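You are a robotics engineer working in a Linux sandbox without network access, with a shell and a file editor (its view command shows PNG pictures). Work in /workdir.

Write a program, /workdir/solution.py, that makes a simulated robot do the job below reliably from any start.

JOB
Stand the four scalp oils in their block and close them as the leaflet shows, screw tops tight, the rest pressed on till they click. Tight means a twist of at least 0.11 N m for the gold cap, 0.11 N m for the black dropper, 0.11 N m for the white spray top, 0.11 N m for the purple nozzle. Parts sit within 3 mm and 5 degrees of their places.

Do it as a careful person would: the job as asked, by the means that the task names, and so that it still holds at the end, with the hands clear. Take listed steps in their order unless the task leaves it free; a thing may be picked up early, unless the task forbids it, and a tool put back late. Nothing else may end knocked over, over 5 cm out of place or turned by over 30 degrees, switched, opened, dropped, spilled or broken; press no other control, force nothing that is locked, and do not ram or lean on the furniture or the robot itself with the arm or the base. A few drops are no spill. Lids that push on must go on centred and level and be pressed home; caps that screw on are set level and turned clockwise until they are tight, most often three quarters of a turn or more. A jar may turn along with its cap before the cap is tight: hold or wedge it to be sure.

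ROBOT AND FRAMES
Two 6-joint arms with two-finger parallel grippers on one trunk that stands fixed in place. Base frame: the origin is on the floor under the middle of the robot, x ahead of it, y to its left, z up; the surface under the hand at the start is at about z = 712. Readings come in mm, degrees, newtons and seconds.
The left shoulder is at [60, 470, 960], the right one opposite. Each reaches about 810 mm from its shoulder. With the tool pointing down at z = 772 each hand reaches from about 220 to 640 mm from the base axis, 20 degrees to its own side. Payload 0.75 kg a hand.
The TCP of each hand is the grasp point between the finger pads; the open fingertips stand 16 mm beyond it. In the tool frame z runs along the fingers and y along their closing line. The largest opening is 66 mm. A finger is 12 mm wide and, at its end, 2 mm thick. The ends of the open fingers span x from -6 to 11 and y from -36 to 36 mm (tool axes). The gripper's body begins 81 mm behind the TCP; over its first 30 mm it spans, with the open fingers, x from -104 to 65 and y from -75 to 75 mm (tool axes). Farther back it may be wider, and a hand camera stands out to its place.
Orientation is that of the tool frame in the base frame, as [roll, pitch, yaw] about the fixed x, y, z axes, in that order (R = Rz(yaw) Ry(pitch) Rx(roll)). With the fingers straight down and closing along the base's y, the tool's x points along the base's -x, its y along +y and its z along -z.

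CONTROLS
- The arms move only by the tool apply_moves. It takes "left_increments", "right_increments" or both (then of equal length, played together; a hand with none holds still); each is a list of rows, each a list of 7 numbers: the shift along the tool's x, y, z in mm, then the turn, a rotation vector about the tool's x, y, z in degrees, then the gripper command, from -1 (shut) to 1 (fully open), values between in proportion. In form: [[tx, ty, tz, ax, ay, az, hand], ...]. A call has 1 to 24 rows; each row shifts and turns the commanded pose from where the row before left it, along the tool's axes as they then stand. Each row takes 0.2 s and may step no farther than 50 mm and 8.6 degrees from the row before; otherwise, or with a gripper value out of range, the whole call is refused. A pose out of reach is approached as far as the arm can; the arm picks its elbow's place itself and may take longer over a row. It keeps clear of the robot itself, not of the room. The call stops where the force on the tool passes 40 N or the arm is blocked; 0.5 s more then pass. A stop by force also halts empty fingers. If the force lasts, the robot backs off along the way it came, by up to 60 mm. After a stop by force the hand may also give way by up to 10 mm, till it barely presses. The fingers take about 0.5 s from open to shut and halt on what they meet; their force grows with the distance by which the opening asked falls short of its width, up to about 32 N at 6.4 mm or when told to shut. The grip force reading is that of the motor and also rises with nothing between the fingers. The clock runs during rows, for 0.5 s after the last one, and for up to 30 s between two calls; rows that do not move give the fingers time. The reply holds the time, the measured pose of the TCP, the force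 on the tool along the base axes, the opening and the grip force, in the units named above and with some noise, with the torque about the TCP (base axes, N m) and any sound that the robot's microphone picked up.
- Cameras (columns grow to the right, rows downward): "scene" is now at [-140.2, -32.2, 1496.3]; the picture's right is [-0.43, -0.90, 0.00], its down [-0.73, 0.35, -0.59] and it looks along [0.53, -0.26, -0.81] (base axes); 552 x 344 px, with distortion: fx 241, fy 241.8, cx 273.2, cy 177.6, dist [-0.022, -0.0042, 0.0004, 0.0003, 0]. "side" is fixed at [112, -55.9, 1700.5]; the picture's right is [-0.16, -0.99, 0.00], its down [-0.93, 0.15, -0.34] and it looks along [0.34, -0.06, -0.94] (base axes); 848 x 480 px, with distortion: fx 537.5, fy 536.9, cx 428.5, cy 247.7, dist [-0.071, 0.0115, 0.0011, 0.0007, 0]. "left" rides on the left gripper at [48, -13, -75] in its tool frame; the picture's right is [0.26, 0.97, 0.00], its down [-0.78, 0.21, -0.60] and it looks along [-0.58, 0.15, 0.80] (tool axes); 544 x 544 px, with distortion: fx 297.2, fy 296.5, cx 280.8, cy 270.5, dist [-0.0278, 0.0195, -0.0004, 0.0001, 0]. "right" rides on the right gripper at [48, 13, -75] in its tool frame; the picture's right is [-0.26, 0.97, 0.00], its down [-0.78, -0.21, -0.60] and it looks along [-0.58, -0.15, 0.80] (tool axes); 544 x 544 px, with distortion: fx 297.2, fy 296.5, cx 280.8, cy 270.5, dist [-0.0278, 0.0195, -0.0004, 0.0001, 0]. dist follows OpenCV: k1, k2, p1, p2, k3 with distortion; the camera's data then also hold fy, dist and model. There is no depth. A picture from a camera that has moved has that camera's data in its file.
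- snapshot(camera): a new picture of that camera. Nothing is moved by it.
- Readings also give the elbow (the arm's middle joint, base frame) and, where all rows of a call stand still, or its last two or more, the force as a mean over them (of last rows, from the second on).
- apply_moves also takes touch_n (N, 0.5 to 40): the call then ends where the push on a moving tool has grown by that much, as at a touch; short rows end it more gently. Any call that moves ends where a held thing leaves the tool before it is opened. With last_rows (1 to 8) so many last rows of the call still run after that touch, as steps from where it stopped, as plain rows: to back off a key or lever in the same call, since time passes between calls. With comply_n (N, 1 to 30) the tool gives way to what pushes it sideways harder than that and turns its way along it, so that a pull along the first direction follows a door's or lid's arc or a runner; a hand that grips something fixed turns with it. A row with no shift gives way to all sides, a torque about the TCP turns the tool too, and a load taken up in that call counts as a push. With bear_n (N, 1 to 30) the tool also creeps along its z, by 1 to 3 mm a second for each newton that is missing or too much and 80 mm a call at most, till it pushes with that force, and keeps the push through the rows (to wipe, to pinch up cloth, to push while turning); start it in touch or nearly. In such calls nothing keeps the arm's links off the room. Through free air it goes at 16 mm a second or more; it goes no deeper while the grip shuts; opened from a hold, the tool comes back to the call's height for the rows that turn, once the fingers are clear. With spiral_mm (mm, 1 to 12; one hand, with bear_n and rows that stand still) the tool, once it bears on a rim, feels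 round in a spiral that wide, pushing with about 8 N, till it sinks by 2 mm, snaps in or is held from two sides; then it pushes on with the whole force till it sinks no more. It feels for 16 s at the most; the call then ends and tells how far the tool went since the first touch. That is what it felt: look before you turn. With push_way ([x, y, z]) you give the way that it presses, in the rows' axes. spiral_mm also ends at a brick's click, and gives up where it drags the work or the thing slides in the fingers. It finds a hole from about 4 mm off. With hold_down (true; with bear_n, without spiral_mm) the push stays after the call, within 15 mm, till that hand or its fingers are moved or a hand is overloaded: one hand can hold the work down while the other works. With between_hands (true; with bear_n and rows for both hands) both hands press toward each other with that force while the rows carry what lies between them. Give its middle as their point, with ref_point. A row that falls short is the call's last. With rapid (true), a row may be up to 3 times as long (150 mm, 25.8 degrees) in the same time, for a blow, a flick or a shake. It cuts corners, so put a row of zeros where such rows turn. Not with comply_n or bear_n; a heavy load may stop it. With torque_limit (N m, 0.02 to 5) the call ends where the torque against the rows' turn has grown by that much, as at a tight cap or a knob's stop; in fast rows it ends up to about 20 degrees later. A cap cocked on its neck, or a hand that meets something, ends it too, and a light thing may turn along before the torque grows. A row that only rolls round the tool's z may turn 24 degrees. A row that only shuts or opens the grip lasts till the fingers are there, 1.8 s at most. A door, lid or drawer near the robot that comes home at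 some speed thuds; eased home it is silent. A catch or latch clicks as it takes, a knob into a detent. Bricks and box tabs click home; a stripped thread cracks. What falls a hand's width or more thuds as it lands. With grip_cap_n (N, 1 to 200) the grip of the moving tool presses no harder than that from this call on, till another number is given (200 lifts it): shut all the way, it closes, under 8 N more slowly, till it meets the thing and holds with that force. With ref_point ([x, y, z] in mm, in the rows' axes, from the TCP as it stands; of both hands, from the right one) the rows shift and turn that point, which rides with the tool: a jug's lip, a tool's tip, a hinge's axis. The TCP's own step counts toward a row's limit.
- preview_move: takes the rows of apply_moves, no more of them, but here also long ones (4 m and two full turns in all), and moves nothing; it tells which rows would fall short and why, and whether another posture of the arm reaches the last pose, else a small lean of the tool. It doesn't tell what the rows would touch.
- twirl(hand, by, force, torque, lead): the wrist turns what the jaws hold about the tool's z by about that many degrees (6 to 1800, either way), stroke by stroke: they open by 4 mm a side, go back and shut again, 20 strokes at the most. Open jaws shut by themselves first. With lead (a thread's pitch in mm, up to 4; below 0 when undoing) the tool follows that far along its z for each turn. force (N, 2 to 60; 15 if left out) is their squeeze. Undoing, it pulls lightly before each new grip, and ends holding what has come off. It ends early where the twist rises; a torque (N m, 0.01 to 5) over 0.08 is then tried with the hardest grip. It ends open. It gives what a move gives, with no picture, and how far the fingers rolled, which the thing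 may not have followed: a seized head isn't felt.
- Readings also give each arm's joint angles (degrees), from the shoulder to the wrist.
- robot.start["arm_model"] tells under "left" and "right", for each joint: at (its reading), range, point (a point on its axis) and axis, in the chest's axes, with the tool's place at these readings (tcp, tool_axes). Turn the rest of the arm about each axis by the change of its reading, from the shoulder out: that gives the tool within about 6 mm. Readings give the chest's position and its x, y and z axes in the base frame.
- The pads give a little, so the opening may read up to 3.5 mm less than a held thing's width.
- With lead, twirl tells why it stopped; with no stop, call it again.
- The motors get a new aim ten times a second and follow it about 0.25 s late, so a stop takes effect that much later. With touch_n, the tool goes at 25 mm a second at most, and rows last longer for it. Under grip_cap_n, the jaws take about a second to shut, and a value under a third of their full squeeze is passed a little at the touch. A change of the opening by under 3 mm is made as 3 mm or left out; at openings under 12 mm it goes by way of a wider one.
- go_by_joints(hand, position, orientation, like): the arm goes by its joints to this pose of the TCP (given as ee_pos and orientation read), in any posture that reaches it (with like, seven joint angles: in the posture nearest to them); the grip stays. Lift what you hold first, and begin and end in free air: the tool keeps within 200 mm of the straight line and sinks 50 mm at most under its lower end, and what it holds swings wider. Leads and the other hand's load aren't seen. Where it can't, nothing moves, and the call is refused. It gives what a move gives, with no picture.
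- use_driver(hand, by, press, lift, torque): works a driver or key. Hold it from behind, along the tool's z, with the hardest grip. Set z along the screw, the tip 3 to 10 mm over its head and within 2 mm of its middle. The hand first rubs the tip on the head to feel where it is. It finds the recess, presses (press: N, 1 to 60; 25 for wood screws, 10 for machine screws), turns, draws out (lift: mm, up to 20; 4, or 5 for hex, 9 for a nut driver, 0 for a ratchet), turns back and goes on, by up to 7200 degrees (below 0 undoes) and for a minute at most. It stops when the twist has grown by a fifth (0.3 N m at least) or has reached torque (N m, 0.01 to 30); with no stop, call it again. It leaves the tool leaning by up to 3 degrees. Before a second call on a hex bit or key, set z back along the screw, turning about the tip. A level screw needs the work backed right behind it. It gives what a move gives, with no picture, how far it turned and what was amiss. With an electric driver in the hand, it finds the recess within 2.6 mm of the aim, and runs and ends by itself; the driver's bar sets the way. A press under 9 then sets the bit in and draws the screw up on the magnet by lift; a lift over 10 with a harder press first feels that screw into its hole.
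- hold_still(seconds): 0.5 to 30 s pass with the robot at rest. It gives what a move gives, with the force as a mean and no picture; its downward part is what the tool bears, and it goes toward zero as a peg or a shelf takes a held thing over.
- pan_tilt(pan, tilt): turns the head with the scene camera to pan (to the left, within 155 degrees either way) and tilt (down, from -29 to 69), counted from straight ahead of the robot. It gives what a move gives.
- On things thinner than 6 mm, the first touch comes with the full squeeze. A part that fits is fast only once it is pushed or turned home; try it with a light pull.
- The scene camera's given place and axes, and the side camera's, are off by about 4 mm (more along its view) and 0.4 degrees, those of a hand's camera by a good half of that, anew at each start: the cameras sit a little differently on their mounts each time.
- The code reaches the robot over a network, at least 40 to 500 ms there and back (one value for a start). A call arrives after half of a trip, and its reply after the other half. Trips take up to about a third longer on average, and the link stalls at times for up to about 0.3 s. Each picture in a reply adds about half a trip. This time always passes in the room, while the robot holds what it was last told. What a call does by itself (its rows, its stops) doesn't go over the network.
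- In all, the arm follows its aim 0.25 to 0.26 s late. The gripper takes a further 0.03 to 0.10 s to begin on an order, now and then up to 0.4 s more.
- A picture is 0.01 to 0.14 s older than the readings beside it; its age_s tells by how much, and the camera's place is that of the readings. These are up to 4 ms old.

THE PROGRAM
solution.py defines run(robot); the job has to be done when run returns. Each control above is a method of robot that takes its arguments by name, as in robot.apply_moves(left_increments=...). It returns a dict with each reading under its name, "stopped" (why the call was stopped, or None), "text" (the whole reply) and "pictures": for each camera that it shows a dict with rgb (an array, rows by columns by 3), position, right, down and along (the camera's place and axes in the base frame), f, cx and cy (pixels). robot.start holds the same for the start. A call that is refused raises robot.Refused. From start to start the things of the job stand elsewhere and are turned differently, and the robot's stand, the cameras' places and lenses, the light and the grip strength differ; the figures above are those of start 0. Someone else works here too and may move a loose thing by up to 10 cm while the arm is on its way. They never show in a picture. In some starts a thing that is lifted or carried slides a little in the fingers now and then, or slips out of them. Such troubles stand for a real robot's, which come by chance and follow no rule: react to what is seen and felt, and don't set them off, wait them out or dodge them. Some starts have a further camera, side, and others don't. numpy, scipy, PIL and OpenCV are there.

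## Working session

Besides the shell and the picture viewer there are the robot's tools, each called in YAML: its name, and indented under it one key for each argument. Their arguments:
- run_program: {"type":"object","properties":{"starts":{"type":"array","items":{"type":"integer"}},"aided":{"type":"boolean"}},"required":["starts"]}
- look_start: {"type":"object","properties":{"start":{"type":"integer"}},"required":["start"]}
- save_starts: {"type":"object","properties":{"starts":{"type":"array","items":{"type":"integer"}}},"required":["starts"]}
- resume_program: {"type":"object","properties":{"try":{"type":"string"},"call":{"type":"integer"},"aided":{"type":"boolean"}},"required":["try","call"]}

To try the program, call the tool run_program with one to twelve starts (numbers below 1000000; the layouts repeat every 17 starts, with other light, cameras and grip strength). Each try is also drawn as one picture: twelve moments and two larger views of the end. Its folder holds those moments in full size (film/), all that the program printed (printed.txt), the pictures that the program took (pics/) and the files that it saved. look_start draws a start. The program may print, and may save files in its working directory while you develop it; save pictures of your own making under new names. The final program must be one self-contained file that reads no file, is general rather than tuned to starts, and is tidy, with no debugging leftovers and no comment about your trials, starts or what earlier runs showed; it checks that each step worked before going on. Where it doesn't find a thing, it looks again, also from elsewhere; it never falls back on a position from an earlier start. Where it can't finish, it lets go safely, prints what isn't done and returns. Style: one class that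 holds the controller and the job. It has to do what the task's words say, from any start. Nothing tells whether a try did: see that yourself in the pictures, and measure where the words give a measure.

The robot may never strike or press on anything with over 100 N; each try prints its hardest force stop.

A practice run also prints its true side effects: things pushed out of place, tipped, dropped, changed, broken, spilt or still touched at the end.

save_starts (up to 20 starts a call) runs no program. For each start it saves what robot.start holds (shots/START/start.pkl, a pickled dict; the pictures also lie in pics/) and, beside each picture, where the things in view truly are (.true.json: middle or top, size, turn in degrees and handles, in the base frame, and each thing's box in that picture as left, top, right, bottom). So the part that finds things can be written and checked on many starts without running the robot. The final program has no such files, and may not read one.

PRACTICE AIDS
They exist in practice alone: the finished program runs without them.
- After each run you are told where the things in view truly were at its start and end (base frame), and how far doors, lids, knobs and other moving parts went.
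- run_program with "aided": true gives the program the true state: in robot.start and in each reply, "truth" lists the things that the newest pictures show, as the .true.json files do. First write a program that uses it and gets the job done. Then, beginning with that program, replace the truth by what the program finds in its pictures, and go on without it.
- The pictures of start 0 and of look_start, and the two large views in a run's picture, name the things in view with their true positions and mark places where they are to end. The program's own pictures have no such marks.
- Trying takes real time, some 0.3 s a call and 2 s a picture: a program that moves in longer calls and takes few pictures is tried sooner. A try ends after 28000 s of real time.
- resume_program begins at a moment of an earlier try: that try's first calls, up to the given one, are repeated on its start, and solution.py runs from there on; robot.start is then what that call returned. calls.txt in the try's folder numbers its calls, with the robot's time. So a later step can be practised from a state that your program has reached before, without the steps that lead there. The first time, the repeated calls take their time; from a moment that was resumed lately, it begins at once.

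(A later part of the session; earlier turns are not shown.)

```bash
cd /workdir; cp solution.py tmp/final_d.py; sed -n 1440,1490p solution.py
```

```text
        axis = unit(guess.pose[:3, 2] * [1, 1, 0]) if guess.state == 'lying' else np.array([0, 0.7, 0])
        ways, pictures = np.array([axis, -axis, np.cross(UP, axis), np.cross(axis, UP), 0 * axis]) + [-0.15, 0, 1], []
        for picture in self.looks(middle_of(part, guess.pose), 160 + part.stride * 6, ways, part):
            fit = fit_part([picture], part, guess.pose, SPREAD[guess.state], self.obstacles(part))
            picture.worth = fit.support * min(fit.sight / 0.6, 1) / part.proof
            pictures = sorted([*pictures, picture], key=lambda other: -other.worth)
            if len(pictures) > 1 and pictures[1].worth > 1.15 or len(pictures) > 2 and pictures[0].worth < 0.7:
                break
        return pictures[:2]

    def locate(self, part, pictures):
        """Finds the part in the pictures and makes sure of it with close looks."""
        if part.last is not None:
            pictures = [*pictures, *self.looks(part.last, 280, ((-0.4, 0, 1), (0.2, 0.4, 1), (0.2, -0.4, 1)))]
        guesses = [fit for fit in self.sightings(part, pictures) if fit.score > 0.15]
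        for _ in range(4):
            if not guesses:
                break
            guess, middle = guesses[0], middle_of(part, guesses[0].pose)
            guesses = [other for other in guesses if norm(middle_of(part, other.pose) - middle) > 25]
            close = self.close_looks(part, guess)
            if not close:
                continue
            fit, *rivals = self.sightings(part, close, guess)
            if fit.score < part.proof:
                continue
            if any(rival.state != fit.state and rival.score > fit.score - 0.3 for rival in rivals):
                close += self.looks(middle_of(part, fit.pose), 180, [UP], part)  # standing and lying differ most from above
                fit = self.sightings(part, close, guess)[0]
            self.tidy_clutter(solids(part, guess.pose))
            if norm(middle_of(part, fit.pose) - middle) > 25:
                guesses.insert(0, fit)
                continue
            part.pose, part.state = fit.pose, fit.state
            if part.plain and fit.state != 'set':
                self.tell_ends(part, close)
            self.tidy_clutter(solids(part, part.pose))
            return True
        return False

    def tell_ends(self, part, pictures):
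        """Finds out which end of a plain cap is open, with more looks at its ends if need be."""
        obstacles, axis = self.obstacles(part), part.pose[:3, 2]
        ways = [axis * side + UP * rise for rise in (0.6, 1) for side in (1, -1)]
        if part.state == 'standing':
            ways = [(-0.3, 0, 1), (0.3, 0, 1), (0, 0.3, 1)]
        evidence = sum(upright_evidence(picture, part, part.pose, obstacles) for picture in pictures)
        more = self.looks(middle_of(part), 150, ways, part)
        while abs(evidence) < 0.95 and (picture := next(more, None)):
            pose = fit_part([picture], part, part.pose, SPREAD[part.state], obstacles).pose
            evidence += upright_evidence(picture, part, pose, obstacles)
```

run_program:
  starts: [153,154,155,156,157,159,161,164]

```text
start 153: the program ran to its end; ended at 1816 s after 1108 calls; force stops 0; side effects: none; picture: runs/050_start153/film.png
truly, at the start (base frame, mm): brown square bottle middle [453.0, -65.0, 752.0], turned 140.0 degrees; blue square bottle middle [659.0, 83.0, 752.0], turned -73.0 degrees; green square bottle middle [455.0, 94.0, 760.0], turned 139.0 degrees; pink square bottle middle [654.0, -18.0, 762.0], turned -118.0 degrees; roller ball plug middle [556.0, -213.0, 795.0], turned 1.0 degrees; gold cap middle [357.0, -182.0, 724.0], turned -89.0 degrees; black dropper middle [557.0, -268.0, 787.0], turned 1.0 degrees; white spray top middle [558.0, -323.0, 776.0], turned 1.0 degrees; clear spray cover middle [388.0, 4.0, 724.0], turned -151.0 degrees; purple nozzle middle [617.0, -442.0, 723.0], turned 8.0 degrees; red tip cap middle [459.0, -173.0, 719.0], turned 151.0 degrees; brass leg middle [396.0, -650.0, 765.0], turned 0.0 degrees; copper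 spoon middle [396.0, -792.0, 720.0], turned 90.0 degrees; brass leg middle [396.0, -600.0, 765.0], turned 0.0 degrees; red candle cup middle [396.0, -935.0, 727.0], turned 0.0 degrees; brass leg middle [396.0, -550.0, 765.0], turned 0.0 degrees
truly, at the end (base frame, mm): brown square bottle middle [546.0, 86.0, 760.0], turned 87.0 degrees; blue square bottle middle [546.0, 24.0, 760.0], turned -92.0 degrees; green square bottle middle [546.0, -40.0, 768.0], turned 88.0 degrees; pink square bottle middle [546.0, -106.0, 770.0], turned 179.0 degrees; roller ball plug middle [546.0, 86.0, 803.0], turned -37.0 degrees; gold cap middle [546.0, 86.0, 803.0], turned 175.0 degrees; black dropper middle [546.0, 24.0, 782.0], turned -102.0 degrees; white spray top middle [546.0, -40.0, 787.0], turned 128.0 degrees; clear spray cover middle [546.0, -40.0, 832.0], turned -135.0 degrees; purple nozzle middle [546.0, -106.0, 831.0], turned -50.0 degrees; red tip cap middle [546.0, -106.0, 850.0], turned 148.0 degrees; brass leg middle [396.0, -500.0, 765.0], turned 0.0 degrees; brass leg middle [396.0, -550.0, 765.0], turned 0.0 degrees; brass leg middle [396.0, -600.0, 765.0], turned 0.0 degrees; brass leg middle [396.0, -650.0, 765.0], turned 0.0 degrees; leg block middle [396.0, -575.0, 722.0], turned -90.0 degrees
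All four oils stand closed in their block.

start 154: the program ran to its end; ended at 1809 s after 929 calls; force stops 0; side effects: none; picture: runs/050_start154/film.png
truly, at the start (base frame, mm): brown square bottle middle [572.0, 323.0, 752.0], turned -37.0 degrees; blue square bottle middle [330.0, 140.0, 752.0], turned -135.0 degrees; green square bottle middle [414.0, 160.0, 760.0], turned -90.0 degrees; pink square bottle middle [590.0, 66.0, 762.0], turned 123.0 degrees; roller ball plug middle [549.0, -108.0, 795.0], turned -5.0 degrees; gold cap middle [511.0, 268.0, 724.0], turned -167.0 degrees; black dropper middle [544.0, -163.0, 787.0], turned -5.0 degrees; white spray top middle [539.0, -218.0, 776.0], turned -5.0 degrees; clear spray cover middle [342.0, -193.0, 724.0], turned 50.0 degrees; purple nozzle middle [405.0, 42.0, 723.0], turned -129.0 degrees; red tip cap middle [322.0, -2.0, 719.0], turned 30.0 degrees; marble bottle block middle [496.0, 90.0, 729.0], turned -90.0 degrees; dropper stand middle [544.0, -163.0, 752.0], turned -95.0 degrees; brass leg middle [346.0, -400.0, 765.0], turned 0.0 degrees
truly, at the end (base frame, mm): brown square bottle middle [496.0, 186.0, 760.0], turned -90.0 degrees; blue square bottle middle [496.0, 123.0, 760.0], turned -180.0 degrees; green square bottle middle [519.0, 60.0, 767.0], turned 0.0 degrees; pink square bottle middle [590.0, 67.0, 762.0], turned 121.0 degrees; roller ball plug middle [549.0, -108.0, 795.0], turned -5.0 degrees; gold cap middle [511.0, 268.0, 724.0], turned -167.0 degrees; black dropper middle [544.0, -163.0, 787.0], turned -5.0 degrees; white spray top middle [539.0, -218.0, 776.0], turned -5.0 degrees; clear spray cover middle [342.0, -193.0, 724.0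], turned 50.0 degrees; purple nozzle middle [405.0, 42.0, 723.0], turned -129.0 degrees; red tip cap middle [322.0, -2.0, 719.0], turned 30.0 degrees; brass leg middle [346.0, -500.0, 765.0], turned 0.0 degrees; brass leg middle [346.0, -450.0, 765.0], turned 0.0 degrees; brass leg middle [346.0, -550.0, 765.0], turned 0.0 degrees; brass leg middle [346.0, -400.0, 765.0], turned 0.0 degrees; leg block middle [346.0, -475.0, 722.0], turned -90.0 degrees
233 s: no free way for the arm
548 s: the green bottle left the fingers
693 s: the green bottle left the fingers
946 s: the green bottle is not where it was
1168 s: the green bottle is not where it was
Stopped: not found: green bottle
Not done: green bottle, pink bottle, roller ball plug, gold cap, black dropper, white spray top, clear spray cover, purple nozzle, red tip cap

start 155: the program ran to its end; ended at 1380 s after 857 calls; force stops 0; side effects: none; picture: runs/050_start155/film.png
truly, at the start (base frame, mm): brown square bottle middle [293.0, 278.0, 752.0], turned -164.0 degrees; blue square bottle middle [466.0, 391.0, 752.0], turned 19.0 degrees; green square bottle middle [328.0, 177.0, 760.0], turned -72.0 degrees; pink square bottle middle [302.0, 425.0, 762.0], turned -97.0 degrees; roller ball plug middle [468.0, -46.0, 795.0], turned -5.0 degrees; gold cap middle [352.0, -111.0, 724.0], turned -134.0 degrees; black dropper middle [464.0, -101.0, 787.0], turned -5.0 degrees; white spray top middle [460.0, -156.0, 776.0], turned -5.0 degrees; clear spray cover middle [534.0, 161.0, 724.0], turned 120.0 degrees; purple nozzle middle [354.0, -240.0, 723.0], turned -60.0 degrees; red tip cap middle [536.0, -198.0, 719.0], turned 172.0 degrees; marble bottle block middle [446.0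, 140.0, 729.0], turned -90.0 degrees; dropper stand middle [464.0, -101.0, 752.0], turned -95.0 degrees; brass leg middle [296.0, -350.0, 765.0], turned 0.0 degrees; brass leg middle [296.0, -400.0, 765.0], turned 0.0 degrees; leaflet middle [727.0, 128.0, 845.0], turned -84.0 degrees
truly, at the end (base frame, mm): brown square bottle middle [446.0, 236.0, 760.0], turned 177.0 degrees; blue square bottle middle [446.0, 174.0, 760.0], turned -2.0 degrees; green square bottle middle [446.0, 110.0, 768.0], turned -92.0 degrees; pink square bottle middle [447.0, 44.0, 770.0], turned 180.0 degrees; roller ball plug middle [446.0, 236.0, 803.0], turned 60.0 degrees; gold cap middle [446.0, 236.0, 803.0], turned 150.0 degrees; black dropper middle [446.0, 174.0, 782.0], turned -117.0 degrees; white spray top middle [446.0, 110.0, 787.0], turned 109.0 degrees; clear spray cover middle [446.0, 110.0, 832.0], turned 94.0 degrees; purple nozzle middle [447.0, 44.0, 831.0], turned -65.0 degrees; red tip cap middle [447.0, 44.0, 850.0], turned 117.0 degrees; brass leg middle [296.0, -500.0, 765.0], turned 0.0 degrees; brass leg middle [296.0, -450.0, 765.0], turned 0.0 degrees; brass leg middle [296.0, -400.0, 765.0], turned 0.0 degrees; brass leg middle [296.0, -350.0, 765.0], turned 0.0 degrees; leg block middle [296.0, -425.0, 722.0], turned -90.0 degrees
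All four oils stand closed in their block.

start 156: the program ran to its end; ended at 1819 s after 949 calls; force stops 0; side effects: none; picture: runs/050_start156/film.png
truly, at the start (base frame, mm): brown square bottle middle [563.0, 222.0, 752.0], turned -43.0 degrees; blue square bottle middle [358.0, 483.0, 752.0], turned 70.0 degrees; green square bottle middle [311.0, 235.0, 760.0], turned -37.0 degrees; pink square bottle middle [335.0, 407.0, 762.0], turned 57.0 degrees; roller ball plug middle [529.0, -10.0, 795.0], turned 15.0 degrees; gold cap middle [446.0, -105.0, 724.0], turned -11.0 degrees; black dropper middle [543.0, -63.0, 787.0], turned 15.0 degrees; white spray top middle [557.0, -116.0, 776.0], turned 15.0 degrees; clear spray cover middle [356.0, -214.0, 724.0], turned -121.0 degrees; purple nozzle middle [546.0, 125.0, 723.0], turned 32.0 degrees; red tip cap middle [434.0, -40.0, 719.0], turned -10.0 degrees; brass leg middle [296.0, -300.0, 765.0], turned 0.0 degrees; dropper stand middle [543.0, -63.0, 752.0], turned -75.0 degrees; marble bottle block middle [446.0, 190.0, 729.0], turned -90.0 degrees; brass leg middle [296.0, -350.0, 765.0], turned 0.0 degrees; brass leg middle [296.0, -400.0, 765.0], turned 0.0 degrees
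truly, at the end (base frame, mm): brown square bottle middle [446.0, 286.0, 760.0], turned 0.0 degrees; blue square bottle middle [446.0, 224.0, 760.0], turned 89.0 degrees; green square bottle middle [446.0, 160.0, 768.0], turned -1.0 degrees; pink square bottle middle [446.0, 94.0, 770.0], turned 89.0 degrees; roller ball plug middle [446.0, 286.0, 803.0], turned 102.0 degrees; gold cap middle [446.0, 286.0, 803.0], turned -30.0 degrees; black dropper middle [446.0, 224.0, 782.0], turned -86.0 degrees; white spray top middle [446.0, 160.0, 787.0], turned 154.0 degrees; clear spray cover middle [446.0, 160.0, 832.0], turned 150.0 degrees; purple nozzle middle [446.0, 94.0, 831.0], turned -29.0 degrees; red tip cap middle [446.0, 94.0, 850.0], turned 112.0 degrees; brass leg middle [296.0, -450.0, 765.0], turned 0.0 degrees; brass leg middle [296.0, -400.0, 765.0], turned 0.0 degrees; brass leg middle [296.0, -350.0, 765.0], turned 0.0 degrees; copper spoon middle [296.0, -592.0, 720.0], turned 90.0 degrees; brass leg middle [296.0, -300.0, 765.0], turned 0.0 degrees
All four oils stand closed in their block.

start 157: the program ran to its end; ended at 1701 s after 984 calls; force stops 0; side effects: none; picture: runs/050_start157/film.png
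truly, at the start (base frame, mm): brown square bottle middle [414.0, 138.0, 752.0], turned -163.0 degrees; blue square bottle middle [639.0, 422.0, 752.0], turned 145.0 degrees; green square bottle middle [339.0, 86.0, 760.0], turned -47.0 degrees; pink square bottle middle [300.0, 237.0, 762.0], turned 2.0 degrees; roller ball plug middle [545.0, -131.0, 795.0], turned 1.0 degrees; gold cap middle [426.0, 202.0, 724.0], turned -141.0 degrees; black dropper middle [546.0, -186.0, 787.0], turned 1.0 degrees; white spray top middle [546.0, -241.0, 776.0], turned 1.0 degrees; clear spray cover middle [405.0, 4.0, 724.0], turned 165.0 degrees; purple nozzle middle [393.0, -248.0, 723.0], turned 114.0 degrees; red tip cap middle [299.0, 10.0, 719.0], turned 80.0 degrees; copper spoon middle [346.0, -692.0, 720.0], turned 90.0 degrees; brass leg middle [346.0, -550.0, 765.0], turned 0.0 degrees; red candle cup middle [346.0, -835.0, 727.0], turned 0.0 degrees; warmer base middle [496.0, -710.0, 722.0], turned -90.0 degrees; brass leg middle [346.0, -500.0, 765.0], turned 0.0 degrees
truly, at the end (base frame, mm): brown square bottle middle [496.0, 186.0, 760.0], turned -91.0 degrees; blue square bottle middle [496.0, 124.0, 760.0], turned 89.0 degrees; green square bottle middle [496.0, 60.0, 768.0], turned -91.0 degrees; pink square bottle middle [496.0, -6.0, 770.0], turned 89.0 degrees; roller ball plug middle [496.0, 186.0, 803.0], turned -17.0 degrees; gold cap middle [496.0, 186.0, 803.0], turned -162.0 degrees; black dropper middle [496.0, 124.0, 782.0], turned -91.0 degrees; white spray top middle [496.0, 60.0, 787.0], turned -97.0 degrees; clear spray cover middle [496.0, 60.0, 832.0], turned 179.0 degrees; purple nozzle middle [496.0, -6.0, 831.0], turned -19.0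 degrees; red tip cap middle [496.0, -6.0, 850.0], turned 88.0 degrees; brass leg middle [346.0, -500.0, 765.0], turned 0.0 degrees; brass leg middle [346.0, -450.0, 765.0], turned 0.0 degrees; brass leg middle [346.0, -550.0, 765.0], turned 0.0 degrees; brass leg middle [346.0, -400.0, 765.0], turned 0.0 degrees; leg block middle [346.0, -475.0, 722.0], turned -90.0 degrees
1406 s: the purple nozzle has slid in the fingers
All four oils stand closed in their block.

start 159: the program ran to its end; ended at 1515 s after 975 calls; force stops 0; side effects: none; picture: runs/050_start159/film.png
truly, at the start (base frame, mm): brown square bottle middle [322.0, 32.0, 752.0], turned -76.0 degrees; blue square bottle middle [537.0, 281.0, 752.0], turned -164.0 degrees; green square bottle middle [363.0, 275.0, 760.0], turned -98.0 degrees; pink square bottle middle [350.0, 193.0, 762.0], turned -15.0 degrees; roller ball plug middle [504.0, -145.0, 795.0], turned -10.0 degrees; gold cap middle [367.0, -58.0, 724.0], turned -25.0 degrees; black dropper middle [494.0, -199.0, 787.0], turned -10.0 degrees; white spray top middle [484.0, -253.0, 776.0], turned -10.0 degrees; clear spray cover middle [405.0, -311.0, 724.0], turned -111.0 degrees; purple nozzle middle [631.0, -88.0, 723.0], turned -116.0 degrees; red tip cap middle [384.0, 106.0, 719.0], turned -109.0 degrees; dropper stand middle [494.0, -199.0, 752.0], turned -100.0 degrees; marble bottle block middle [496.0, 40.0, 729.0], turned -90.0 degrees; brass leg middle [346.0, -450.0, 765.0], turned 0.0 degrees; brass leg middle [346.0, -500.0, 765.0], turned 0.0 degrees; brass leg middle [346.0, -550.0, 765.0], turned 0.0 degrees
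truly, at the end (base frame, mm): brown square bottle middle [496.0, 136.0, 760.0], turned -92.0 degrees; blue square bottle middle [496.0, 74.0, 760.0], turned 178.0 degrees; green square bottle middle [496.0, 10.0, 768.0], turned -92.0 degrees; pink square bottle middle [496.0, -56.0, 770.0], turned 89.0 degrees; roller ball plug middle [496.0, 136.0, 803.0], turned -37.0 degrees; gold cap middle [496.0, 136.0, 803.0], turned -55.0 degrees; black dropper middle [496.0, 74.0, 782.0], turned -97.0 degrees; white spray top middle [496.0, 10.0, 787.0], turned 84.0 degrees; clear spray cover middle [496.0, 10.0, 832.0], turned -43.0 degrees; purple nozzle middle [496.0, -56.0, 831.0], turned -86.0 degrees; red tip cap middle [496.0, -56.0, 850.0], turned 73.0 degrees; brass leg middle [346.0, -500.0, 765.0], turned 0.0 degrees; brass leg middle [346.0, -450.0, 765.0], turned 0.0 degrees; brass leg middle [346.0, -550.0, 765.0], turned 0.0 degrees; brass leg middle [346.0, -600.0, 765.0], turned 0.0 degrees; leg block middle [346.0, -525.0, 722.0], turned -90.0 degrees
All four oils stand closed in their block.

start 161: the program ran to its end; ended at 1377 s after 884 calls; force stops 0; side effects: none; picture: runs/050_start161/film.png
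truly, at the start (base frame, mm): brown square bottle middle [412.0, 317.0, 752.0], turned -52.0 degrees; blue square bottle middle [355.0, 238.0, 752.0], turned -47.0 degrees; green square bottle middle [593.0, 131.0, 760.0], turned 26.0 degrees; pink square bottle middle [527.0, 303.0, 762.0], turned 35.0 degrees; roller ball plug middle [504.0, -107.0, 795.0], turned 2.0 degrees; gold cap middle [388.0, -327.0, 724.0], turned 17.0 degrees; black dropper middle [506.0, -162.0, 787.0], turned 2.0 degrees; white spray top middle [508.0, -217.0, 776.0], turned 2.0 degrees; clear spray cover middle [402.0, -243.0, 724.0], turned -43.0 degrees; purple nozzle middle [378.0, -129.0, 723.0], turned 67.0 degrees; red tip cap middle [340.0, -31.0, 719.0], turned 80.0 degrees; dropper stand middle [506.0, -162.0, 752.0], turned -88.0 degrees; marble bottle block middle [446.0, 90.0, 729.0], turned -90.0 degrees; brass leg middle [296.0, -400.0, 765.0], turned 0.0 degrees; brass leg middle [296.0, -450.0, 765.0], turned 0.0 degrees; brass leg middle [296.0, -500.0, 765.0], turned 0.0 degrees
truly, at the end (base frame, mm): brown square bottle middle [446.0, 186.0, 760.0], turned -93.0 degrees; blue square bottle middle [446.0, 124.0, 760.0], turned -2.0 degrees; green square bottle middle [446.0, 60.0, 768.0], turned -1.0 degrees; pink square bottle middle [446.0, -6.0, 770.0], turned -2.0 degrees; roller ball plug middle [446.0, 186.0, 803.0], turned 69.0 degrees; gold cap middle [446.0, 186.0, 803.0], turned -28.0 degrees; black dropper middle [446.0, 124.0, 782.0], turned -81.0 degrees; white spray top middle [446.0, 60.0, 787.0], turned 129.0 degrees; clear spray cover middle [446.0, 60.0, 832.0], turned 76.0 degrees; purple nozzle middle [446.0, -6.0, 831.0], turned -93.0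 degrees; red tip cap middle [446.0, -6.0, 850.0], turned 93.0 degrees; brass leg middle [296.0, -500.0, 765.0], turned 0.0 degrees; brass leg middle [296.0, -450.0, 765.0], turned 0.0 degrees; brass leg middle [296.0, -550.0, 765.0], turned 0.0 degrees; brass leg middle [296.0, -400.0, 765.0], turned 0.0 degrees; leg block middle [296.0, -475.0, 722.0], turned -90.0 degrees
All four oils stand closed in their block.

start 164: the program ran to its end; ended at 1490 s after 988 calls; force stops 0; side effects: none; picture: runs/050_start164/film.png
truly, at the start (base frame, mm): brown square bottle middle [376.0, 182.0, 752.0], turned -112.0 degrees; blue square bottle middle [571.0, 323.0, 752.0], turned -82.0 degrees; green square bottle middle [311.0, 144.0, 760.0], turned 75.0 degrees; pink square bottle middle [395.0, 283.0, 762.0], turned -167.0 degrees; roller ball plug middle [435.0, -237.0, 795.0], turned -7.0 degrees; gold cap middle [518.0, -305.0, 724.0], turned -103.0 degrees; black dropper middle [429.0, -292.0, 787.0], turned -7.0 degrees; white spray top middle [422.0, -346.0, 776.0], turned -7.0 degrees; clear spray cover middle [523.0, -72.0, 724.0], turned 128.0 degrees; purple nozzle middle [549.0, -139.0, 723.0], turned -18.0 degrees; red tip cap middle [364.0, 56.0, 719.0], turned -67.0 degrees; dropper stand middle [429.0, -292.0, 752.0], turned -97.0 degrees; marble bottle block middle [446.0, -10.0, 729.0], turned -90.0 degrees; brass leg middle [296.0, -500.0, 765.0], turned 0.0 degrees; brass leg middle [296.0, -550.0, 765.0], turned 0.0 degrees
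truly, at the end (base frame, mm): brown square bottle middle [446.0, 86.0, 760.0], turned 177.0 degrees; blue square bottle middle [446.0, 24.0, 760.0], turned -91.0 degrees; green square bottle middle [446.0, -40.0, 768.0], turned -91.0 degrees; pink square bottle middle [446.0, -106.0, 770.0], turned -92.0 degrees; roller ball plug middle [446.0, 86.0, 803.0], turned 58.0 degrees; gold cap middle [446.0, 86.0, 803.0], turned -65.0 degrees; black dropper middle [446.0, 24.0, 782.0], turned -51.0 degrees; white spray top middle [446.0, -40.0, 787.0], turned 148.0 degrees; clear spray cover middle [446.0, -40.0, 832.0], turned 156.0 degrees; purple nozzle middle [446.0, -106.0, 831.0], turned -41.0 degrees; red tip cap middle [446.0, -106.0, 850.0], turned -8.0 degrees; brass leg middle [296.0, -500.0, 765.0], turned 0.0 degrees; brass leg middle [296.0, -550.0, 765.0], turned 0.0 degrees; brass leg middle [296.0, -600.0, 765.0], turned 0.0 degrees; brass leg middle [296.0, -650.0, 765.0], turned 0.0 degrees; leg block middle [296.0, -575.0, 722.0], turned -90.0 degrees
1146 s: the clear spray cover is not where it was
All four oils stand closed in their block.
```

View /workdir/runs/050_start154/film.png

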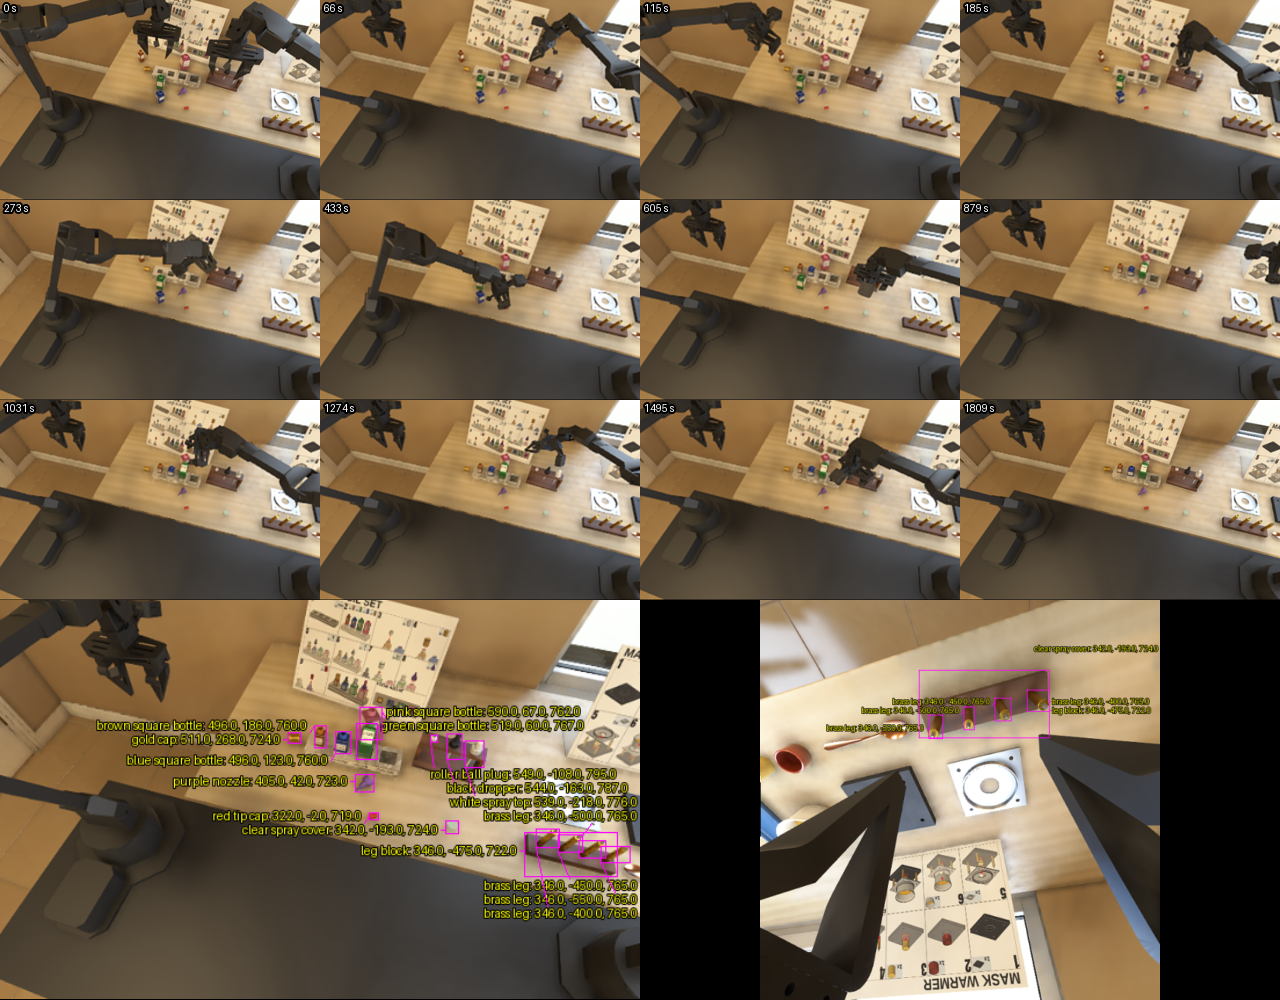

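```bash
cd /workdir; ls runs/050_start154; ls runs/050_start154/pics | wc -l; cat tmp/near.py; wc -l src/*.py
```

```text
calls.txt
film
film.png
pics
printed.txt
solution.py
774
import sys,glob,json,cv2,numpy as np,re
run,t0,t1=sys.argv[1],float(sys.argv[2]),float(sys.argv[3])
snaps=[(int(l.split()[0]),float(l.split()[1])) for l in open(f'/workdir/runs/{run}/calls.txt') if 'snapshot' in l]
fs=sorted([f for f in glob.glob(f'/workdir/runs/{run}/pics/*.png') if not f.split('/')[-1].startswith('000')],key=lambda f:int(f.split('/')[-1].split('_')[0]))
print(len(snaps),len(fs)); ims=[]
for (n,t),f in zip(snaps,fs):
    if t0<=t<=t1:
        im=cv2.imread(f); cv2.putText(im,f'{n} {t:.0f}s',(5,24),0,.8,(0,255,255),2); ims.append(cv2.resize(im,(400,400),interpolation=cv2.INTER_AREA))
ims=ims[:12]
while len(ims)%4: ims.append(ims[0]*0)
cv2.imwrite('/workdir/tmp/'+(sys.argv[4] if len(sys.argv)>4 else 'a')+'.png',np.vstack([np.hstack(ims[i:i+4]) for i in range(0,len(ims),4)]))
   182 src/a_geometry.py
    71 src/b_gripper.py
   201 src/c_block.py
   192 src/d_parts.py
   296 src/e_finding.py
   234 src/m_robot.py
   350 src/n_plan.py
   257 src/o_act.py
   230 src/p_close.py
  2013 total
```

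```bash
cd /workdir; python3 tmp/near.py 050_start154 520 700 a; python3 tmp/near.py 050_start154 700 950 b; awk '$2>=520 && $2<=700' runs/050_start154/calls.txt | cut -c1-150 | head -120
```

```text
383 383
383 383
284 520.5 s apply_moves
285 522.2 s apply_moves
286 523.4 s apply_moves
287 525.0 s apply_moves
288 527.9 s apply_moves
289 528.1 s snapshot
290 530.9 s apply_moves
291 531.1 s snapshot
292 537.1 s apply_moves
293 538.4 s apply_moves
294 538.6 s snapshot
295 540.4 s apply_moves
296 540.6 s snapshot
297 542.3 s apply_moves
298 542.5 s snapshot
299 543.7 s apply_moves
300 545.5 s apply_moves
301 547.7 s apply_moves
302 549.0 s apply_moves
303 549.9 s go_by_joints
304 551.8 s apply_moves
305 556.0 s apply_moves
306 556.2 s snapshot
307 557.9 s apply_moves
308 558.1 s snapshot
309 559.9 s apply_moves
310 560.1 s snapshot
311 564.3 s apply_moves
312 564.5 s snapshot
313 566.2 s apply_moves
314 566.4 s snapshot
315 568.2 s apply_moves
316 568.4 s snapshot
317 571.7 s apply_moves
318 571.9 s snapshot
319 573.6 s apply_moves
320 573.8 s snapshot
321 575.6 s apply_moves
322 575.8 s snapshot
323 579.6 s apply_moves
324 579.8 s snapshot
325 581.5 s apply_moves
326 581.7 s snapshot
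327 583.5 s apply_moves
328 583.7 s snapshot
329 587.5 s apply_moves
330 587.7 s snapshot
331 589.4 s apply_moves
332 589.6 s snapshot
333 591.4 s apply_moves
334 591.6 s snapshot
335 598.2 s apply_moves
336 599.9 s apply_moves
337 605.2 s apply_moves
338 605.4 s snapshot
339 607.1 s apply_moves
340 607.3 s snapshot
341 609.1 s apply_moves
342 609.3 s snapshot
343 612.5 s apply_moves
344 612.7 s snapshot
345 614.4 s apply_moves
346 614.6 s snapshot
347 616.4 s apply_moves
348 616.6 s snapshot
349 619.7 s apply_moves
350 619.9 s snapshot
351 621.6 s apply_moves
352 621.8 s snapshot
353 623.6 s apply_moves
354 623.8 s snapshot
355 626.5 s apply_moves
356 626.7 s snapshot
357 628.4 s apply_moves
358 628.6 s snapshot
359 630.4 s apply_moves
360 630.6 s snapshot
361 635.3 s apply_moves
362 635.5 s snapshot
363 641.4 s apply_moves
364 643.7 s apply_moves
365 646.6 s apply_moves
366 646.8 s snapshot
367 651.0 s apply_moves
368 651.2 s snapshot
369 658.6 s apply_moves
370 658.8 s snapshot
371 663.0 s apply_moves
372 663.2 s snapshot
373 670.9 s apply_moves
374 674.0 s apply_moves
375 674.2 s snapshot
376 676.0 s apply_moves
377 676.2 s snapshot
378 678.0 s apply_moves
379 678.2 s snapshot
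380 679.4 s apply_moves
381 681.2 s apply_moves
382 683.1 s apply_moves
383 687.4 s apply_moves
384 687.6 s snapshot
385 689.9 s apply_moves
386 690.1 s snapshot
387 693.3 s apply_moves
388 695.0 s apply_moves
389 695.9 s go_by_joints
390 697.8 s apply_moves
```

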